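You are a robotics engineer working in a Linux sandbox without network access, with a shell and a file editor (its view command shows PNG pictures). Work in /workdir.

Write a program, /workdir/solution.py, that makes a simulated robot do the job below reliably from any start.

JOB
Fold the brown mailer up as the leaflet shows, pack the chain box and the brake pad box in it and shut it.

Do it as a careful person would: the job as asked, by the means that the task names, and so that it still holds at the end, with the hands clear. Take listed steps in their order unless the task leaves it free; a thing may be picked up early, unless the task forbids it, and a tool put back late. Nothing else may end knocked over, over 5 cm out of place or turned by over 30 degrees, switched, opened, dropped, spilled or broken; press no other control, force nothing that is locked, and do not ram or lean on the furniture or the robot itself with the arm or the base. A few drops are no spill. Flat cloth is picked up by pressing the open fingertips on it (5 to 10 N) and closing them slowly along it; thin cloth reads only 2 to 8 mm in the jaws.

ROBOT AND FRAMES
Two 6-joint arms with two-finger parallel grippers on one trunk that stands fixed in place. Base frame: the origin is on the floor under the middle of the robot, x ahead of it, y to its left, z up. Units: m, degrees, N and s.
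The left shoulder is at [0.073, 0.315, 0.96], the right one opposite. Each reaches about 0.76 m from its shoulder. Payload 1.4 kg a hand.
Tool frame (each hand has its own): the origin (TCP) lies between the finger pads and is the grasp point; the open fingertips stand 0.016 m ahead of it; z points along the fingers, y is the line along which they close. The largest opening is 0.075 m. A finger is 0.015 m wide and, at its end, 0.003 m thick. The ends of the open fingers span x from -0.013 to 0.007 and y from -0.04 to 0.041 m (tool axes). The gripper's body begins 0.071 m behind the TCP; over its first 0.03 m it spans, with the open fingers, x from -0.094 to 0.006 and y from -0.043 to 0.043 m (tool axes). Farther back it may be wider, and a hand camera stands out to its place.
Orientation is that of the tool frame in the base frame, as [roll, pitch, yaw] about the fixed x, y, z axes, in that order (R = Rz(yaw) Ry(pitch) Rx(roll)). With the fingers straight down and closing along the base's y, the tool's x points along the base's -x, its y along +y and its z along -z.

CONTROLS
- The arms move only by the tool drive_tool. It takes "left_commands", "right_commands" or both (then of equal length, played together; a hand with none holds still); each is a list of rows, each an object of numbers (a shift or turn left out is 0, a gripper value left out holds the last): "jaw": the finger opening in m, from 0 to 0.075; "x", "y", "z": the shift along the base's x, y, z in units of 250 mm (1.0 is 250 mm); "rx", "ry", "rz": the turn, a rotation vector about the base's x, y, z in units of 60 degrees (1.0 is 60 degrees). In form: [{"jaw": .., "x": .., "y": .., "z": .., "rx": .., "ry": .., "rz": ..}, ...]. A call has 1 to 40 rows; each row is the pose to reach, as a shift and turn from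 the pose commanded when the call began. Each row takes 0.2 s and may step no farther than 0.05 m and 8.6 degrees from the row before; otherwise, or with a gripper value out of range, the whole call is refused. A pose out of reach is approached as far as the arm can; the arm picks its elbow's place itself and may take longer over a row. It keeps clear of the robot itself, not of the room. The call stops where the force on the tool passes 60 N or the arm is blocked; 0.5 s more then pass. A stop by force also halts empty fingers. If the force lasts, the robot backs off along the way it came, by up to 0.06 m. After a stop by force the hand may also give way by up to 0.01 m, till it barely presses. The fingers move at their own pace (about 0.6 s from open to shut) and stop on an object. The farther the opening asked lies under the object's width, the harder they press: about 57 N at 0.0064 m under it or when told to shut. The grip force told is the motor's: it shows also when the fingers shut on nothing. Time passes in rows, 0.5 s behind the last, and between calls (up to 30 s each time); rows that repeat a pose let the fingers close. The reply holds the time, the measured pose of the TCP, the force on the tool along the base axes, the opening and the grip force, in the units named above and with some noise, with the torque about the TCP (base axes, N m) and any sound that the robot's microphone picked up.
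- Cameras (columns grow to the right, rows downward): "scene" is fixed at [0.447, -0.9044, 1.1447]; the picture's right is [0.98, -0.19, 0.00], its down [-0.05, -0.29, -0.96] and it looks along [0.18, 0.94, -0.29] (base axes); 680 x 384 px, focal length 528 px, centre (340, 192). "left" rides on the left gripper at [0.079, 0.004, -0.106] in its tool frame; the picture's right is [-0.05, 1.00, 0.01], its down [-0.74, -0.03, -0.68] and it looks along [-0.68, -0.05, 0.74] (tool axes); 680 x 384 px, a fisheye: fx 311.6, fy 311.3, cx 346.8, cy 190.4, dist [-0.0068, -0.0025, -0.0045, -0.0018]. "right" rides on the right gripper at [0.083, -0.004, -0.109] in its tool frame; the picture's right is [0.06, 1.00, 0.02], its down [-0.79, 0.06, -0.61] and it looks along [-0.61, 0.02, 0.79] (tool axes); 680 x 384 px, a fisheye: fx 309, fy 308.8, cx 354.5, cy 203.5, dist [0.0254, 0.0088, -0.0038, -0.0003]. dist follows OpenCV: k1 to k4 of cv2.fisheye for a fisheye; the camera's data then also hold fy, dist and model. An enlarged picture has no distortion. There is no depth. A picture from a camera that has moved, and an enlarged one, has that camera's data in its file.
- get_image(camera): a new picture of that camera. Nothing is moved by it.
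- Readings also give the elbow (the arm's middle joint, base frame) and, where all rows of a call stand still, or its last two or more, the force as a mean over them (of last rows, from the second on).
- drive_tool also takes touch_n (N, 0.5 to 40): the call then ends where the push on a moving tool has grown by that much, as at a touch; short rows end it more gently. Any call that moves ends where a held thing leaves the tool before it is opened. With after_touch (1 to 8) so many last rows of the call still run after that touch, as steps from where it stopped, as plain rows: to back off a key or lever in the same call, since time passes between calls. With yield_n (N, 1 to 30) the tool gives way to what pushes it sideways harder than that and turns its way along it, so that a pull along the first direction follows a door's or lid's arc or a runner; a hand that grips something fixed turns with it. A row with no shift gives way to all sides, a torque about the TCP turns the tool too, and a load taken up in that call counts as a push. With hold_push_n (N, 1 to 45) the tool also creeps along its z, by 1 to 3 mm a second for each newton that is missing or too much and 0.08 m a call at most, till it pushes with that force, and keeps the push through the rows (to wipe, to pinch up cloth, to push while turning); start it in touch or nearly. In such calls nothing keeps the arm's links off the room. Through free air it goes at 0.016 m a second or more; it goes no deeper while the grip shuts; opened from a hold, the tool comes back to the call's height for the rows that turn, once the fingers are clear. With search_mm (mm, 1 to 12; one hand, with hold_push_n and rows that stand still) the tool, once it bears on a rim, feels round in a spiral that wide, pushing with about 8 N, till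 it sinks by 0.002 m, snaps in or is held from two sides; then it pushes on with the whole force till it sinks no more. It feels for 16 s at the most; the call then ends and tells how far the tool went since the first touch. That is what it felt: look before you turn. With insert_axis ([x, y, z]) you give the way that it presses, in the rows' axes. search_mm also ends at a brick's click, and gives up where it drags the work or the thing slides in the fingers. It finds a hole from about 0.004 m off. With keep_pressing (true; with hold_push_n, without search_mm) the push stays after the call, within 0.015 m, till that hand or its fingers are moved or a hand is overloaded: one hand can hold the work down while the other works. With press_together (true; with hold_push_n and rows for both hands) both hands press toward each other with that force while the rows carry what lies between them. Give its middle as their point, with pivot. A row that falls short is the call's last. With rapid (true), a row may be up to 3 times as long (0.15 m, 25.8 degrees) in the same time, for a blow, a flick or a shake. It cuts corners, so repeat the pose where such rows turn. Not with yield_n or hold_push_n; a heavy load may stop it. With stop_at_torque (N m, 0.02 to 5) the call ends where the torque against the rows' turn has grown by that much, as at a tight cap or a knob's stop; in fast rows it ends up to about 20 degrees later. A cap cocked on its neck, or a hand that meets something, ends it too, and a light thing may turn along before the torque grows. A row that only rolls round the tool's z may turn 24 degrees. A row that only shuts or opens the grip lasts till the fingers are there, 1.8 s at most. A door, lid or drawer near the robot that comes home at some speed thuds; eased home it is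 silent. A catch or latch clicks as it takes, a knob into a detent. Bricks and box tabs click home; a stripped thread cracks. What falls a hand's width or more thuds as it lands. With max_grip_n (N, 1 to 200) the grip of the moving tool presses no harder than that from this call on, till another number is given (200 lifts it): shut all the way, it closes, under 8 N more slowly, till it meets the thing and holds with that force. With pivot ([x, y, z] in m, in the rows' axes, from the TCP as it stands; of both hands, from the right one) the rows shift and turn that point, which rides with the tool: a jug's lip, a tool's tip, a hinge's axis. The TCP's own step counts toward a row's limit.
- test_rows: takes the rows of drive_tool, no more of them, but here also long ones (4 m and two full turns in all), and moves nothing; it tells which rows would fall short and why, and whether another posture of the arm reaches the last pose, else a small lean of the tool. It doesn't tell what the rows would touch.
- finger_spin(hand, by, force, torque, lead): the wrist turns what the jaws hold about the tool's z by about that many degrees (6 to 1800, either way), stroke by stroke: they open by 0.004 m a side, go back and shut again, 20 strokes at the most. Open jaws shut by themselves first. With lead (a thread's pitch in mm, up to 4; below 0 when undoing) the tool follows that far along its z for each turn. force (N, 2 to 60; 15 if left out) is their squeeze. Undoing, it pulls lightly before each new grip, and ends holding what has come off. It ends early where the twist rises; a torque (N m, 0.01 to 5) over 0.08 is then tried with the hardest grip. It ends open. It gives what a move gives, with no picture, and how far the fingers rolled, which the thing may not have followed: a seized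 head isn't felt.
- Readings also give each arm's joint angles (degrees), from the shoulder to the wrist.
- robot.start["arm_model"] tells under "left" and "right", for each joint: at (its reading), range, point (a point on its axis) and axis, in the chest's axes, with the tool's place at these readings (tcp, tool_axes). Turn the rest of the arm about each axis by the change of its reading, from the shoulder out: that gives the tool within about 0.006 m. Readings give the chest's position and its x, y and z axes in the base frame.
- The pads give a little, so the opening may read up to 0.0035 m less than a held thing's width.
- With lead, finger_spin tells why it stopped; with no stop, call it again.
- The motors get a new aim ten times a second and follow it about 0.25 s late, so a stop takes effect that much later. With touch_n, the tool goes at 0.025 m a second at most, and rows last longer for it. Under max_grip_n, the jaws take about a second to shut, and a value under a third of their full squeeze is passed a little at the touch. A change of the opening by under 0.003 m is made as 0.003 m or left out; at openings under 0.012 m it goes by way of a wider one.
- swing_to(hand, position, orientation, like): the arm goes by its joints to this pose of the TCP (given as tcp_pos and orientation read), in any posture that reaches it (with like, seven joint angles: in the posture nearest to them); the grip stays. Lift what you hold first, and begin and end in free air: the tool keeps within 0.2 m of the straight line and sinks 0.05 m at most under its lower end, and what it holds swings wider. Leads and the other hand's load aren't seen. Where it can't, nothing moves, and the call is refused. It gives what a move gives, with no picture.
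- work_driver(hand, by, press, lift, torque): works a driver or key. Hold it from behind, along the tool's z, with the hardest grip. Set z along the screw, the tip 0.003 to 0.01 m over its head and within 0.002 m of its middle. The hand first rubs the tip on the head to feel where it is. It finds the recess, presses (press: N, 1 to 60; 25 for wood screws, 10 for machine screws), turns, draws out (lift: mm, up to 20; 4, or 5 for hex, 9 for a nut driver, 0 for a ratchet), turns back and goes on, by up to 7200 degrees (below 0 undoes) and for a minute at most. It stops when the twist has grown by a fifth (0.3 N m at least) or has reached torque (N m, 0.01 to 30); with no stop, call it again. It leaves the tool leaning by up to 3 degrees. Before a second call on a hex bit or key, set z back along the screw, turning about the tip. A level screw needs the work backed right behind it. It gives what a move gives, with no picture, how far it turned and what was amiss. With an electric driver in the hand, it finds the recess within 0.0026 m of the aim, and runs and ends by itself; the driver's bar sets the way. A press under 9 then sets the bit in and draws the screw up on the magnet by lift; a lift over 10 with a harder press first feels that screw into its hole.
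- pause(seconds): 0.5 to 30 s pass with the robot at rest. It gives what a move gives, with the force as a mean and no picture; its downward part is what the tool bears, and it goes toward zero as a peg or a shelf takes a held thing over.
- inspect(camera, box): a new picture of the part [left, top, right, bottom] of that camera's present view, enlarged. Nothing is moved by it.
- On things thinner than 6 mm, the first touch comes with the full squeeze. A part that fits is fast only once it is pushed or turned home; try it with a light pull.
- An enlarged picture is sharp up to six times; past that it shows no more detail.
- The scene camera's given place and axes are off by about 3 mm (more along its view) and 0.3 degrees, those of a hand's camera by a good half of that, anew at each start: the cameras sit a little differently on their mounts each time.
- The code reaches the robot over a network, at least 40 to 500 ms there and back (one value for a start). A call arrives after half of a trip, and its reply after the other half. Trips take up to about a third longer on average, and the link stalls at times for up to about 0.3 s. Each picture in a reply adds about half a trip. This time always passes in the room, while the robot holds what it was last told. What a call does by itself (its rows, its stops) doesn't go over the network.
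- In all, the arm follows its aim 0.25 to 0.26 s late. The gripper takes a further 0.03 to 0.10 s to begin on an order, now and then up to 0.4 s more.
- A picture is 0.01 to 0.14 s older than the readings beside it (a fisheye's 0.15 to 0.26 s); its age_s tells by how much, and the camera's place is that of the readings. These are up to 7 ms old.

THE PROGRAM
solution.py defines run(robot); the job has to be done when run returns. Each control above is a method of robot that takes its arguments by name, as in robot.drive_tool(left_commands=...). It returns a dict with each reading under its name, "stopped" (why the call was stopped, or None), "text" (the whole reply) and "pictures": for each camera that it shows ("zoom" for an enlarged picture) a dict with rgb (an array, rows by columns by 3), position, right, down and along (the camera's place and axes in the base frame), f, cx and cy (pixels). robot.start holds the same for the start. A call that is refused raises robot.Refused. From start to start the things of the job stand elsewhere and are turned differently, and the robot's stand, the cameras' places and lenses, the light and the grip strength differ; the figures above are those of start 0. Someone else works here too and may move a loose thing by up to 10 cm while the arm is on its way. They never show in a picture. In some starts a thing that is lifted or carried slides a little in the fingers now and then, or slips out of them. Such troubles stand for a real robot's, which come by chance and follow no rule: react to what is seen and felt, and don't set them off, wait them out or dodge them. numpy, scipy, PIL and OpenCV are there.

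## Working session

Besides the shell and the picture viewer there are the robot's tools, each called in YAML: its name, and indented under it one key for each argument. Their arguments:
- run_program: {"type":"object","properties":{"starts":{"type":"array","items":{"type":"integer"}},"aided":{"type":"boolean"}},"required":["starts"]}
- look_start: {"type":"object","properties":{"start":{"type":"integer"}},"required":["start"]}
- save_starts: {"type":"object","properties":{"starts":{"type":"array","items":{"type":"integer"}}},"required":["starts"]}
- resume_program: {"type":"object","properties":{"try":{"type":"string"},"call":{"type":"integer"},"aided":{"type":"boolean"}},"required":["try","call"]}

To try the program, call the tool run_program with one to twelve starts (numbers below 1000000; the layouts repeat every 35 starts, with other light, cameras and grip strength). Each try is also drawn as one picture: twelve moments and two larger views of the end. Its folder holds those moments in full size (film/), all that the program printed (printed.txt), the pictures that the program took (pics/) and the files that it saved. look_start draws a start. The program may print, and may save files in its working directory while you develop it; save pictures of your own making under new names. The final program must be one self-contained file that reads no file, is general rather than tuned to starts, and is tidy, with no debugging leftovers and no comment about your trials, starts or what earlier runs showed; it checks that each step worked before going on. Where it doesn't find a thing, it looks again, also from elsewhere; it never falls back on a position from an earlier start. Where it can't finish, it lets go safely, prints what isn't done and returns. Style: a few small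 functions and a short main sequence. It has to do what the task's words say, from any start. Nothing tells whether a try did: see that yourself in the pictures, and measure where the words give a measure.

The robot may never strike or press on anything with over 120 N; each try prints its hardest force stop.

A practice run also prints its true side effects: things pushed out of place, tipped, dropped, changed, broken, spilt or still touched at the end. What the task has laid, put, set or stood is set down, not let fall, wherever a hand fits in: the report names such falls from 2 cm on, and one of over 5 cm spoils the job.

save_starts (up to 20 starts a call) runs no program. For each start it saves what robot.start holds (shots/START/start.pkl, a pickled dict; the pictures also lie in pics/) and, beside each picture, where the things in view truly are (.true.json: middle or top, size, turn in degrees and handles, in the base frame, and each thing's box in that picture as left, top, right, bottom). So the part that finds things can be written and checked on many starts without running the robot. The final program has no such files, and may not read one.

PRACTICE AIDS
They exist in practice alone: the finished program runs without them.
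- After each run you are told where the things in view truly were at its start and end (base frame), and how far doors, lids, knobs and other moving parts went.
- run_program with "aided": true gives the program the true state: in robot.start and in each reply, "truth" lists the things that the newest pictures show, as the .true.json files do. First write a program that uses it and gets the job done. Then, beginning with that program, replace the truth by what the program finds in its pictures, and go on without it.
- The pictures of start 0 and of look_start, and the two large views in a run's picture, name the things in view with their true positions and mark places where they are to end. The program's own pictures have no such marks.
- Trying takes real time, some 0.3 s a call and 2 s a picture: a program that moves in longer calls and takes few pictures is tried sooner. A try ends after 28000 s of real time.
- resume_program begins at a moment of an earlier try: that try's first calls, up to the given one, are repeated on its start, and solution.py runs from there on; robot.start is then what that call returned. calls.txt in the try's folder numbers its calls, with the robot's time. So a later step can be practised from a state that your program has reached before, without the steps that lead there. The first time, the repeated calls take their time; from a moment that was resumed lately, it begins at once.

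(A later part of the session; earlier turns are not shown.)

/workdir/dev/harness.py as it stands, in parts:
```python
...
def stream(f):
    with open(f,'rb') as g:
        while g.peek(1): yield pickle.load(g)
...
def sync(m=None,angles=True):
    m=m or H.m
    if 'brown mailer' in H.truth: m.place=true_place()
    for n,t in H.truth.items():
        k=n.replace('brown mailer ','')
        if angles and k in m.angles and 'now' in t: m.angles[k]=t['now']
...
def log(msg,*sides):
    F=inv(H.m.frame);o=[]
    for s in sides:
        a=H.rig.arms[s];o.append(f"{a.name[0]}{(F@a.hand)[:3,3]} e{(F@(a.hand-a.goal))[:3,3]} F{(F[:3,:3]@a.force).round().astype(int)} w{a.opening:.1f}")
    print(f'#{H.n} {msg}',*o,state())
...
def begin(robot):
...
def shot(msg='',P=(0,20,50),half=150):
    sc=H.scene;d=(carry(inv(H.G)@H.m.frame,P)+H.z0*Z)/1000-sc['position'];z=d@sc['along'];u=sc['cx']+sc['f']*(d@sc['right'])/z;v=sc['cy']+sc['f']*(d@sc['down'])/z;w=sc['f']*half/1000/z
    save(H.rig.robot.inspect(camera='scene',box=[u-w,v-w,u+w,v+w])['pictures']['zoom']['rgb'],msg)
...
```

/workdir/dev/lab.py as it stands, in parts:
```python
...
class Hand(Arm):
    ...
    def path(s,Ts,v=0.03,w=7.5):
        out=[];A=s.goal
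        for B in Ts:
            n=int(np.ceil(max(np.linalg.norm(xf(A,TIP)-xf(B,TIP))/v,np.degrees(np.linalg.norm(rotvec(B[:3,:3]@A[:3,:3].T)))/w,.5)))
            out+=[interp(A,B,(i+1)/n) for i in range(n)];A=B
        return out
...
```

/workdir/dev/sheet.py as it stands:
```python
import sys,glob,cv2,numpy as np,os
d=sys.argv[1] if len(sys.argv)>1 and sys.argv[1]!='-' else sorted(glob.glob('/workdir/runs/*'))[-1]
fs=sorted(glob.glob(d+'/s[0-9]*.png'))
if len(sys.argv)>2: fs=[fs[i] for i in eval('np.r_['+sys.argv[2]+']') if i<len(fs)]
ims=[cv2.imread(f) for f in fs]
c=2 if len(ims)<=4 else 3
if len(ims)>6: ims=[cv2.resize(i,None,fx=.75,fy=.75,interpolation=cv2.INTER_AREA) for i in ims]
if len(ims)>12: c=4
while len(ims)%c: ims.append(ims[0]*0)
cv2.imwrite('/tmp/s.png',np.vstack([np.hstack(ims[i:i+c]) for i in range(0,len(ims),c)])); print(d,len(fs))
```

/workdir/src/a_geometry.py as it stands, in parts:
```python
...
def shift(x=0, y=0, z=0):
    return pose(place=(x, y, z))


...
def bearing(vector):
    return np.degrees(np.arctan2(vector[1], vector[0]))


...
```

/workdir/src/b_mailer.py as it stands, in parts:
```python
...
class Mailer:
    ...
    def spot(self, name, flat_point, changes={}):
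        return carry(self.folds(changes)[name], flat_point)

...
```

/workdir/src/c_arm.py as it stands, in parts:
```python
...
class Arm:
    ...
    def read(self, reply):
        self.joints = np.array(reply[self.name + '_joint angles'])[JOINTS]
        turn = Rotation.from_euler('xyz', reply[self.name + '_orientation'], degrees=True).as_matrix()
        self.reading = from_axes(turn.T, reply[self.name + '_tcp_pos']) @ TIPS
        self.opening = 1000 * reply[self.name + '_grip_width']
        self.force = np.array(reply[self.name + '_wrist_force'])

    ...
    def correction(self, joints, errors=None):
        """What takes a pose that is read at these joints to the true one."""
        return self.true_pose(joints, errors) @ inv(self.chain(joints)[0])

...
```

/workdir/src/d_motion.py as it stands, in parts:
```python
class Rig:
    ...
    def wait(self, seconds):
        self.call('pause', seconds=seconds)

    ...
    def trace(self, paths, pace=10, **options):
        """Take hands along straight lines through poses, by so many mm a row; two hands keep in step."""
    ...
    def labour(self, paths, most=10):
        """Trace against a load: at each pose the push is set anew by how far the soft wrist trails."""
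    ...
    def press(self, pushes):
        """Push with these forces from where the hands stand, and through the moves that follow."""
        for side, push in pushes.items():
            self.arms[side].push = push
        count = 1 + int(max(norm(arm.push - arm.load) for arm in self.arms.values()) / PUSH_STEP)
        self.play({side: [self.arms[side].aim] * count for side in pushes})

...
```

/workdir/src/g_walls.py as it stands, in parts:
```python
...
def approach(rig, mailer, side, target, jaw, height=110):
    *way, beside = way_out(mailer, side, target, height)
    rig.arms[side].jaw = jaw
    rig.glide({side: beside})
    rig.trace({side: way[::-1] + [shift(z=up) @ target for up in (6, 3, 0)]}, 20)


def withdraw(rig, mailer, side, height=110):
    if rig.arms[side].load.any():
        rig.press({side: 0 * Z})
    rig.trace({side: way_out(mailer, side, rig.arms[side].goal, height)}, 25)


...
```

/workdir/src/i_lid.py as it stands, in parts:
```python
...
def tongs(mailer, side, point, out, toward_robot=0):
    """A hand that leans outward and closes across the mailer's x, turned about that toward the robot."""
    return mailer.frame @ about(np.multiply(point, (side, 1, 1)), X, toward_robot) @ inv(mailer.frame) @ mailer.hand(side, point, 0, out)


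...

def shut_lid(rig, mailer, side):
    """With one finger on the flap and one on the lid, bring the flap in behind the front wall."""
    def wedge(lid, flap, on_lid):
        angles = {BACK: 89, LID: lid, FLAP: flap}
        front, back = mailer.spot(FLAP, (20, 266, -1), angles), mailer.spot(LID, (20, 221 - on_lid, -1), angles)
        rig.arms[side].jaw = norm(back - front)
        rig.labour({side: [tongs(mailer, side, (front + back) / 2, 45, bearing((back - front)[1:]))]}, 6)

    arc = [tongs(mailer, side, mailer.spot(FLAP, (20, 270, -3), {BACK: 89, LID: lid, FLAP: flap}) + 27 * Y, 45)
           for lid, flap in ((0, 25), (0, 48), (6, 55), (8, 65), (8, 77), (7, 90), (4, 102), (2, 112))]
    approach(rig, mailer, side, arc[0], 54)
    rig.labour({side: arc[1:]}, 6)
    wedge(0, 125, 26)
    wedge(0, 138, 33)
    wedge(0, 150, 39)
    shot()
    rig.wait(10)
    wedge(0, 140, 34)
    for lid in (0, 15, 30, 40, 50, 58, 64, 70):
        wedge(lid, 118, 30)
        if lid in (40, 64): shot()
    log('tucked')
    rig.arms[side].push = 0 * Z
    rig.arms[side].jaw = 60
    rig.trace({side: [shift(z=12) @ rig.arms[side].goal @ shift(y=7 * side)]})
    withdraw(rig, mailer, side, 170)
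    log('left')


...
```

resume_program:
  try: "063_start1"
  call: 432
  aided: true

```text
start 1: the program ran to its end; ended at 942 s after 15 calls; force stops 0; side effects: none; picture: runs/064_start1/film.png
truly, at the start (base frame, m): brown mailer middle [0.404, -0.023, 0.743], turned -88.0 degrees; chain box middle [0.486, 0.253, 0.751], turned 136.0 degrees; brown mailer inside top [0.408, -0.022, 0.744], turned -88.0 degrees; brake pad box middle [0.362, -0.309, 0.75], turned 136.0 degrees; brown mailer left front ear middle [0.315, 0.088, 0.743], turned to -0.0 degrees (shut 90.0, open 0.0); brown mailer right front ear middle [0.324, -0.14, 0.743], turned to -0.0 degrees (shut 90.0, open 0.0); brown mailer right wall top middle [0.41, -0.182, 0.743], turned to 0.0 degrees (shut 90.0, open 0.0); brown mailer right inner wall middle [0.411, -0.217, 0.743], turned to 0.0 degrees (shut 90.0, open 0.0); brown mailer left outer wall middle [0.399, 0.102, 0.743], turned to -0.0 degrees (shut 90.0, open 0.0); brown mailer right outer wall middle [0.409, -0.147, 0.743], turned to -0.0 degrees (shut 90.0, open 0.0); brown mailer left wall top middle [0.398, 0.137, 0.743], turned to 0.0 degrees (shut 90.0, open 0.0); brown mailer front wall middle [0.319, -0.026, 0.743], turned to 0.0 degrees (shut 90.0, open 0.0); brown mailer left inner wall middle [0.396, 0.171, 0.743], turned to 0.0 degrees (shut 90.0, open 0.0); brown mailer left back ear middle [0.483, 0.094, 0.743], turned to 0.0 degrees (shut 90.0, open 0.0); brown mailer right back ear middle [0.492, -0.133, 0.743], turned to 0.0 degrees (shut 90.0, open 0.0); brown mailer back wall middle [0.489, -0.019, 0.743], turned to -0.0 degrees (shut 90.0, open 0.0)
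truly, at the end (base frame, m): brown mailer middle [0.391, -0.03, 0.743], turned -92.0 degrees; chain box middle [0.405, -0.029, 0.754], turned 87.0 degrees; brake pad box middle [0.4, -0.029, 0.772], turned -92.0 degrees; brown mailer right wall top middle [0.388, -0.12, 0.806], turned to 81.1 degrees (shut 90.0, open 0.0); brown mailer right lid wing middle [0.385, -0.11, 0.818], turned to 95.1 degrees (shut 90.0, open 0.0); brown mailer left wall top middle [0.394, 0.06, 0.807], turned to 78.2 degrees (shut 90.0, open 0.0); brown mailer left lid wing middle [0.391, 0.05, 0.818], turned to 95.7 degrees (shut 90.0, open 0.0); brown mailer right outer wall middle [0.388, -0.123, 0.775], turned to 89.6 degrees (shut 90.0, open 0.0); brown mailer right inner wall middle [0.388, -0.116, 0.776], turned to 98.1 degrees (shut 90.0, open 0.0); brown mailer left outer wall middle [0.394, 0.064, 0.775], turned to 89.7 degrees (shut 90.0, open 0.0); brown mailer left inner wall middle [0.394, 0.056, 0.776], turned to 101.0 degrees (shut 90.0, open 0.0); brown mailer right front ear middle [0.359, -0.119, 0.773], turned to 89.5 degrees (shut 90.0, open 0.0); brown mailer lid middle [0.402, -0.03, 0.837], turned to 52.5 degrees (shut 90.0, open 0.0); brown mailer tuck flap middle [0.339, -0.028, 0.849], turned to 78.3 degrees (shut 90.0, open 0.0); brown mailer back wall middle [0.445, -0.032, 0.774], turned to 91.1 degrees (shut 90.0, open 0.0); brown mailer front wall middle [0.338, -0.028, 0.774], turned to 90.8 degrees (shut 90.0, open 0.0)
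truly, parts that move: brown mailer left front ear turns from 90 (shut) to 0 (open) degrees: -0 at the start, -0 to -0 on the way, -0 at the end; brown mailer right front ear turns from 90 (shut) to 0 (open) degrees: -0 at the start, -0 to 89.5 on the way, 89.5 at the end; brown mailer right wall top turns from 90 (shut) to 0 (open) degrees: 0 at the start, 0 to 81.1 on the way, 81.1 at the end; brown mailer right inner wall turns from 90 (shut) to 0 (open) degrees: 0 at the start, 0 to 98.1 on the way, 98.1 at the end; brown mailer left outer wall turns from 90 (shut) to 0 (open) degrees: -0 at the start, -0 to 89.7 on the way, 89.7 at the end; brown mailer right outer wall turns from 90 (shut) to 0 (open) degrees: -0 at the start, -0 to 89.6 on the way, 89.6 at the end; brown mailer left wall top turns from 90 (shut) to 0 (open) degrees: 0 at the start, 0 to 78.2 on the way, 78.2 at the end; brown mailer front wall turns from 90 (shut) to 0 (open) degrees: 0 at the start, 0 to 91.2 on the way, 90.8 at the end
resume mismatch 0.0
#447 end M[  3.7 -24.2  -5. ] bw=91 liw=101 llw=96 low=90 lwt=78 l=52 rfe=90 riw=98 rlw=95 row=90 rwt=81 tf=78
```

```bash
cd /workdir && dev/tr | cut -c1-150; python dev/sheet.py
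```

```text
#433 R[18 -13 102] e[-2 25 20] p[3 -2 0] w53 | M[403 -27 -88] tf=113 l=35
#434 R[19 -36 86] e[-1 8 6] p[4 -6 -3] w67 | tf=98 l=50
#435 R[28 -78 60] e[8 -27 -16] p[4 -8 -4] w75 | M[381 -36 -92] tf=63 fw=91 l=85
#436 R[24 -75 61] e[4 -22 -11] p[3 -6 -3] w75 | M[383 -32 -92] tf=59
#437 R[21 -68 63] e[1 -13 -5] p[3 -4 -2] w75 | 
#438 R[19 -59 62] e[-1 -3 -1] p[3 -2 -1] w75 | 
#439 R[19 -58 62] e[-1 -2 -1] p[0 0 -6] w75 | 
#440 R[19 -60 59] e[-1 -4 -4] p[0 0 -12] w75 | 
#441 R[23 -63 54] e[3 -7 -9] p[0 0 -20] w75 | 
#443 R[17 -54 64] e[-3 2 2] w75 | tf=70
#444 R[183 -20 127] e[-2 -4 -3] w75 | l=52 tf=78
/workdir/runs/064_start1 2
```

View /tmp/s.png

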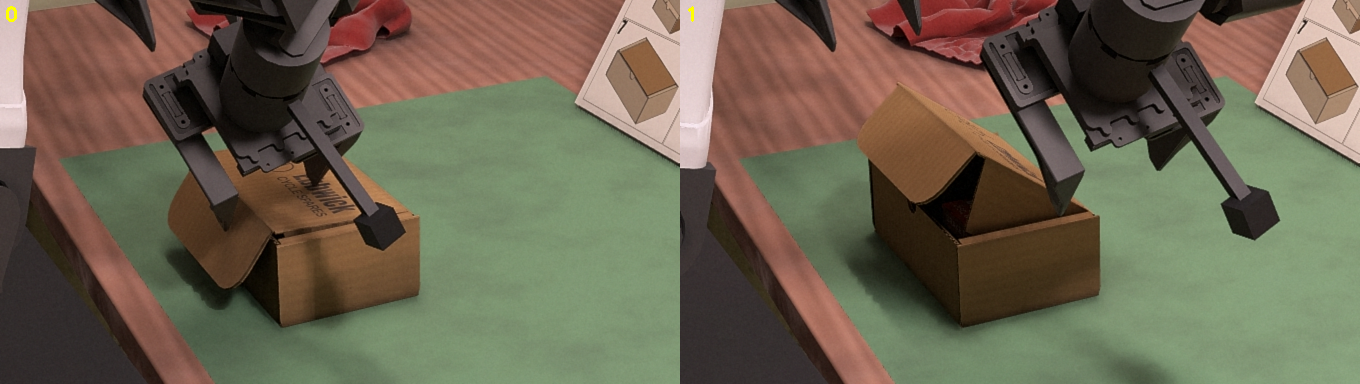

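```bash
cd /workdir && sed -n '430,433p' runs/063_start1/calls.txt; head -3 runs/064_start1/calls.txt; sed -n '431,435p' runs/064_start1/calls.txt; cd dev; cat > t.py <<'E'
from harness import *
for r,ns in(('063',(430,432,433)),('064',(433,434,435))):
  for k,d,m,h in stream(glob.glob(f'/workdir/runs/{r}*/ck.pkl')[0]):
    if h['n'] in ns:
        a=d['arms'][1];F=inv(m.frame);print(r,h['n'],'aim',a.aim,'q',a.joints,'order',(F@a.correction(a.aim)@a.order)[:3,3],'hand',(F@a.hand)[:3,3],'F',F[:3,:3]@a.force)
E
python t.py
```

```text
430 887.2 s drive_tool
431 887.3 s inspect
432 888.5 s drive_tool
433 889.9 s drive_tool
1 2.0 s drive_tool
2 2.9 s swing_to
3 4.1 s drive_tool
431 887.3 s inspect
432 888.5 s drive_tool
433 890.1 s drive_tool
434 891.7 s drive_tool
435 892.8 s drive_tool
063 430 aim [ 35.1  20.  154.8 -57.7  70.2 -66.2] q [ 35.9  20.1 155.5 -58.5  72.1 -66.1] order [ 27.5 -30.5  71.9] hand [ 21.5 -26.1  82.7] F [-1.1  1.5  4. ]
063 432 aim [ 36.6  28.3 157.7 -73.2  73.1 -68.5] q [ 37.6  28.2 158.5 -74.7  75.5 -68.2] order [ 27.  -30.1  65.1] hand [ 21.4 -27.1  78.2] F [ 1.7 -3.   8.9]
063 433 aim [ 37.2  25.8 158.6 -71.6  73.6 -68.2] q [ 38.4  26.3 159.2 -74.3  76.4 -68.4] order [ 22.4 -31.6  77.9] hand [ 20.  -28.9  86.2] F [ 0.1  1.9 -0.9]
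064 433 aim [ 31.1  12.5 141.9 -20.7  60.1 -59.2] q [ 31.6  11.7 142.6 -27.3  64.1 -62.2] order [ 29.  -48.8  70.4] hand [ 18.1 -12.9 102. ] F [ 3.6 -2.3 10.2]
064 434 aim [ 30.8  12.6 140.1 -16.   58.4 -58.1] q [ 31.6  11.9 141.2 -19.2  61.3 -59.9] order [ 39.5 -86.2  50.8] hand [ 19.5 -35.5  85.6] F [ 4.1 -3.4 13.9]
064 435 aim [ 30.4  13.  138.4 -11.8  56.7 -57. ] q [ 31.4  12.8 140.2  -7.9  56.9 -56.6] order [  44.5 -108.9   44.4] hand [ 27.8 -78.2  60.2] F [ 1.9  1.  11.4]
```

```bash
cd /workdir && python - <<'E'
s=open('src/i_lid.py').read()
a=s.index("def shut_lid")
s=s[:a]+'''def tuck_flap(rig, mailer, side):
    """With one finger on the flap and one on the lid, crease the flap and bring it in behind the front wall."""
    def wedge(lid, flap):
        angles = {BACK: 90, LID: lid, FLAP: flap}
        front, back = mailer.spot(FLAP, (25, 260, -1), angles), mailer.spot(LID, (25, 186, -1), angles)
        rig.arms[side].jaw = norm(back - front)
        rig.labour({side: [tongs(mailer, side, (front + back) / 2, 45, bearing((back - front)[1:]))]}, 4)

    arc = [tongs(mailer, side, mailer.spot(FLAP, (25, 264, -3), {BACK: 90, LID: lid, FLAP: flap}) + 25 * Y, 45)
           for lid, flap in ((0, 25), (0, 48), (6, 55), (8, 65), (8, 77), (7, 90), (4, 102), (2, 112))]
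    approach(rig, mailer, side, arc[0], 50)
    rig.labour({side: arc[1:]}, 6)
    for flap in (125, 138, 150):
        wedge(0, flap)
    rig.wait(8)
    wedge(0, 132)
    for lid in (0, 15, 30, 40, 50, 58, 66):
        wedge(lid, 115)
    mailer.angles.update({LID: 60, FLAP: 120})
    shot()
    log('tucked')


def press_lid(rig, mailer, side):
    """Take the lid over from the hand that holds its flap in, and press it home."""
    arc = [tongs(mailer, side, mailer.spot(LID, (55, 200, -3), {BACK: 90, LID: angle}), 50) for angle in (45, 60, 68, 75, 82, 90)]
    approach(rig, mailer, side, arc[0], 0)
    rig.labour({side: arc[1:4]}, 6)
    other = rig.arms[-side]
    other.push, other.jaw = 0 * Z, other.jaw + 10
    rig.trace({-side: [other.goal @ shift(0, 5 * side, -40)]}, 4)
    withdraw(rig, mailer, -side, 130)
    rig.labour({side: arc[4:]})
    for f in (8, 15):
        rig.press({side: -f * Z})
    withdraw(rig, mailer, side)
    rig.wait(30)
    shot()
    log('shut')


'''
open('src/i_lid.py','w').write(s)
E
cat > solution.py <<'E'
import sys;sys.path.insert(0,'/workdir/dev')
from harness import *
def run(robot):
    rig,m=begin(robot);L,R=rig.arms[LEFT],rig.arms[RIGHT];rig.talk=0
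    S=lambda:sync(angles=False)
    S();tuck_flap(rig,m,RIGHT)
    press_lid(rig,m,LEFT)
E
python dev/dry.py 063/407
```

```text
run:6/tuck_flap:62/wedge:55 right J3 -9
run:6/tuck_flap:62/wedge:55 right tf:body -4
run:6/tuck_flap:64/wedge:55 right tf:body 0
run:6/tuck_flap:64/wedge:55 right J3 -1
calls 421Traceback (most recent call last):
  File "/workdir/dev/dry.py", line 44, in <module>
    try: g['run'](None)
         ~~~~~~~~^^^^^^
  File "solution.py", line 6, in run
    S();tuck_flap(rig,m,RIGHT)
        ~~~~~~~~~^^^^^^^^^^^^^
  File "/workdir/src/i_lid.py", line 66, in tuck_flap
    wedge(lid, 115)
    ~~~~~^^^^^^^^^^
  File "/workdir/src/i_lid.py", line 55, in wedge
    rig.labour({side: [tongs(mailer, side, (front + back) / 2, 45, bearing((back - front)[1:]))]}, 4)
    ~~~~~~~~~~^^^^^^^^^^^^^^^^^^^^^^^^^^^^^^^^^^^^^^^^^^^^^^^^^^^^^^^^^^^^^^^^^^^^^^^^^^^^^^^^^^^^^^^
  File "/workdir/src/d_motion.py", line 64, in labour
    self.trace({side: [target] for side, target in zip(paths, poses)}, 6)
    ~~~~~~~~~~^^^^^^^^^^^^^^^^^^^^^^^^^^^^^^^^^^^^^^^^^^^^^^^^^^^^^^^^^^^
  File "/workdir/src/d_motion.py", line 57, in trace
    tracks[side].append(self.joints_for(side, target, tracks[side][-1]))
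                        ~~~~~~~~~~~~~~~^^^^^^^^^^^^^^^^^^^^^^^^^^^^^^^^
  File "/workdir/src/d_motion.py", line 44, in joints_for
    raise Trouble('a place is out of reach for the %s hand' % self.arms[side].name)
harness.Trouble: a place is out of reach for the right hand
```

resume_program:
  try: "063_start1"
  call: 407
  aided: true

```text
start 1: the program crashed; ended at 875 s after 14 calls; force stops 0; side effects: wm box lid is still touched; wm box flap is still touched; picture: runs/065_start1/film.png
truly, at the start (base frame, m): brown mailer middle [0.404, -0.023, 0.743], turned -88.0 degrees; chain box middle [0.486, 0.253, 0.751], turned 136.0 degrees; brown mailer inside top [0.408, -0.022, 0.744], turned -88.0 degrees; brake pad box middle [0.362, -0.309, 0.75], turned 136.0 degrees; brown mailer left front ear middle [0.315, 0.088, 0.743], turned to -0.0 degrees (shut 90.0, open 0.0); brown mailer right front ear middle [0.324, -0.14, 0.743], turned to -0.0 degrees (shut 90.0, open 0.0); brown mailer right wall top middle [0.41, -0.182, 0.743], turned to 0.0 degrees (shut 90.0, open 0.0); brown mailer right inner wall middle [0.411, -0.217, 0.743], turned to 0.0 degrees (shut 90.0, open 0.0); brown mailer left outer wall middle [0.399, 0.102, 0.743], turned to -0.0 degrees (shut 90.0, open 0.0); brown mailer right outer wall middle [0.409, -0.147, 0.743], turned to -0.0 degrees (shut 90.0, open 0.0); brown mailer left wall top middle [0.398, 0.137, 0.743], turned to 0.0 degrees (shut 90.0, open 0.0); brown mailer front wall middle [0.319, -0.026, 0.743], turned to 0.0 degrees (shut 90.0, open 0.0); brown mailer left inner wall middle [0.396, 0.171, 0.743], turned to 0.0 degrees (shut 90.0, open 0.0); brown mailer left back ear middle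 [0.483, 0.094, 0.743], turned to 0.0 degrees (shut 90.0, open 0.0); brown mailer right back ear middle [0.492, -0.133, 0.743], turned to 0.0 degrees (shut 90.0, open 0.0); brown mailer back wall middle [0.489, -0.019, 0.743], turned to -0.0 degrees (shut 90.0, open 0.0)
truly, at the end (base frame, m): brown mailer middle [0.415, -0.027, 0.743], turned -87.0 degrees; chain box middle [0.428, -0.026, 0.754], turned 91.0 degrees; brake pad box middle [0.422, -0.027, 0.772], turned -88.0 degrees; brown mailer tuck flap middle [0.454, -0.025, 0.891], turned to 136.3 degrees (shut 90.0, open 0.0); brown mailer lid middle [0.472, -0.024, 0.858], turned to -1.7 degrees (shut 90.0, open 0.0); brown mailer right lid wing middle [0.453, -0.105, 0.859], turned to 95.1 degrees (shut 90.0, open 0.0); brown mailer right wall top middle [0.419, -0.117, 0.806], turned to 81.1 degrees (shut 90.0, open 0.0); brown mailer left lid wing middle [0.445, 0.055, 0.859], turned to 95.8 degrees (shut 90.0, open 0.0); brown mailer back wall middle [0.469, -0.024, 0.774], turned to 89.4 degrees (shut 90.0, open 0.0); brown mailer right back ear middle [0.45, -0.115, 0.773], turned to 89.5 degrees (shut 90.0, open 0.0); brown mailer left wall top middle [0.411, 0.064, 0.807], turned to 78.2 degrees (shut 90.0, open 0.0); brown mailer right inner wall middle [0.419, -0.113, 0.776], turned to 98.1 degrees (shut 90.0, open 0.0); brown mailer right outer wall middle [0.42, -0.12, 0.775], turned to 89.6 degrees (shut 90.0, open 0.0); brown mailer left outer wall middle [0.411, 0.067, 0.775], turned to 89.7 degrees (shut 90.0, open 0.0); brown mailer right front ear middle [0.389, -0.118, 0.773], turned to 89.5 degrees (shut 90.0, open 0.0); brown mailer left inner wall middle [0.411, 0.06, 0.776], turned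 to 101.0 degrees (shut 90.0, open 0.0)
truly, parts that move: brown mailer left front ear turns from 90 (shut) to 0 (open) degrees: -0 at the start, -0 to -0 on the way, -0 at the end; brown mailer right front ear turns from 90 (shut) to 0 (open) degrees: -0 at the start, -0 to 89.5 on the way, 89.5 at the end; brown mailer right wall top turns from 90 (shut) to 0 (open) degrees: 0 at the start, 0 to 81.1 on the way, 81.1 at the end; brown mailer right inner wall turns from 90 (shut) to 0 (open) degrees: 0 at the start, 0 to 98.1 on the way, 98.1 at the end; brown mailer left outer wall turns from 90 (shut) to 0 (open) degrees: -0 at the start, -0 to 89.7 on the way, 89.7 at the end; brown mailer right outer wall turns from 90 (shut) to 0 (open) degrees: -0 at the start, -0 to 89.6 on the way, 89.6 at the end; brown mailer left wall top turns from 90 (shut) to 0 (open) degrees: 0 at the start, 0 to 78.2 on the way, 78.2 at the end; brown mailer front wall turns from 90 (shut) to 0 (open) degrees: 0 at the start, 0 to 89.5 on the way, 89.5 at the end
resume mismatch 0.0
Traceback (most recent call last):
  File "solution.py", line 6, in run
    S();tuck_flap(rig,m,RIGHT)
        ~~~~~~~~~^^^^^^^^^^^^^
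  File "/workdir/src/i_lid.py", line 66, in tuck_flap
    wedge(lid, 115)
    ~~~~~^^^^^^^^^^
  File "/workdir/src/i_lid.py", line 55, in wedge
    rig.labour({side: [tongs(mailer, side, (front + back) / 2, 45, bearing((back - front)[1:]))]}, 4)
    ~~~~~~~~~~^^^^^^^^^^^^^^^^^^^^^^^^^^^^^^^^^^^^^^^^^^^^^^^^^^^^^^^^^^^^^^^^^^^^^^^^^^^^^^^^^^^^^^^
  File "/workdir/src/d_motion.py", line 64, in labour
    self.trace({side: [target] for side, target in zip(paths, poses)}, 6)
    ~~~~~~~~~~^^^^^^^^^^^^^^^^^^^^^^^^^^^^^^^^^^^^^^^^^^^^^^^^^^^^^^^^^^^
  File "/workdir/src/d_motion.py", line 57, in trace
    tracks[side].append(self.joints_for(side, target, tracks[side][-1]))
                        ~~~~~~~~~~~~~~~^^^^^^^^^^^^^^^^^^^^^^^^^^^^^^^^
  File "/workdir/src/d_motion.py", line 44, in joints_for
    raise Trouble('a place is out of reach for the %s hand' % self.arms[side].name)
harness.Trouble: a place is out of reach for the right hand
```

```bash
cd /workdir && dev/tr | cut -c1-150; python dev/sheet.py
```

```text
#408 L[-183 -17 127] e[0 -2 -3] w75 R[186 -19 128] e[1 -4 -2] w50 | 
#409 R[25 61 208] e[0 -4 -1] w50 | 
#410 R[26 48 199] e[1 -2 -2] w50 | l=1
#411 R[24 33 193] e[-1 1 0] w50 | tf=56 l=6 bw=91
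#412 R[23 26 185] e[-2 1 1] w50 | tf=62 l=8
#413 R[23 23 176] e[-2 0 0] w50 | tf=70 l=10
#414 R[25 23 169] e[0 -1 2] p[1 0 0] w50 | tf=81
#415 R[24 25 162] e[-1 -4 1] p[1 0 0] w50 | tf=92
#416 R[24 33 157] e[-1 -1 2] p[2 1 0] w50 | tf=105 l=7
#417 R[24 37 141] e[-1 -2 0] p[2 2 0] w39 | tf=122 l=4
#418 R[26 42 138] e[1 1 1] p[2 2 -1] w30 | tf=141
#419 R[28 47 133] e[3 2 -2] p[3 3 -1] w24 | tf=151 l=-0
#420 R[28 48 133] e[3 4 -2] p[3 3 -1] w24 | 
#421 R[28 45 135] e[3 5 -4] p[2 3 -1] w35 | tf=136 l=-2Traceback (most recent call last):
  File "/workdir/dev/sheet.py", line 10, in <module>
    cv2.imwrite('/tmp/s.png',np.vstack([np.hstack(ims[i:i+c]) for i in range(0,len(ims),c)])); print(d,len(fs))
                             ~~~~~~~~~^^^^^^^^^^^^^^^^^^^^^^^^^^^^^^^^^^^^^^^^^^^^^^^^^^^^^^
    return _nx.concatenate(arrs, 0, dtype=dtype, casting=casting)
           ~~~~~~~~~~~~~~~^^^^^^^^^^^^^^^^^^^^^^^^^^^^^^^^^^^^^^^
ValueError: need at least one array to concatenate
```

View /tmp/s.png

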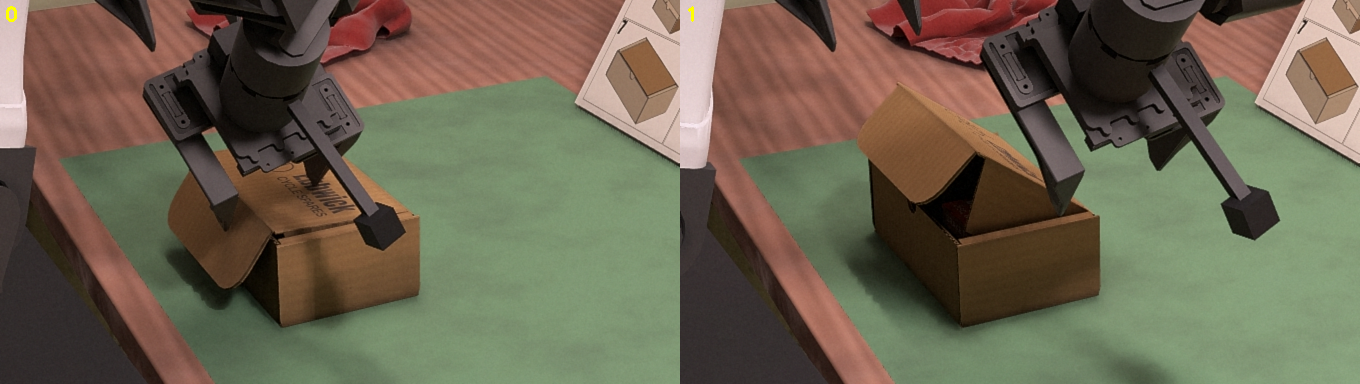

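```bash
cd /workdir; ls; ls src dev; wc -l src/*; cat solution.py
```

```text
ck
dev
pics
runs
shots
solution.py
src
start0
dev:
__pycache__
build.py
cal1.pkl
cal13.pkl
cal24.pkl
cal27.pkl
calfit.py
chk.py
dry.py
exp_cal.py
harness.py
kin0.py
lab.py
off.py
seq_walls.py
sheet.py
t.py
tr
vis0.py

src:
a_geometry.py
b_mailer.py
c_arm.py
d_motion.py
e_vision.py
f_survey.py
g_walls.py
h_sides.py
i_lid.py
   84 src/a_geometry.py
   93 src/b_mailer.py
  117 src/c_arm.py
  125 src/d_motion.py
  135 src/e_vision.py
   59 src/f_survey.py
  132 src/g_walls.py
   98 src/h_sides.py
   89 src/i_lid.py
  932 total
import sys;sys.path.insert(0,'/workdir/dev')
from harness import *
def run(robot):
    rig,m=begin(robot);L,R=rig.arms[LEFT],rig.arms[RIGHT];rig.talk=0
    S=lambda:sync(angles=False)
    S();tuck_flap(rig,m,RIGHT)
    press_lid(rig,m,LEFT)
```

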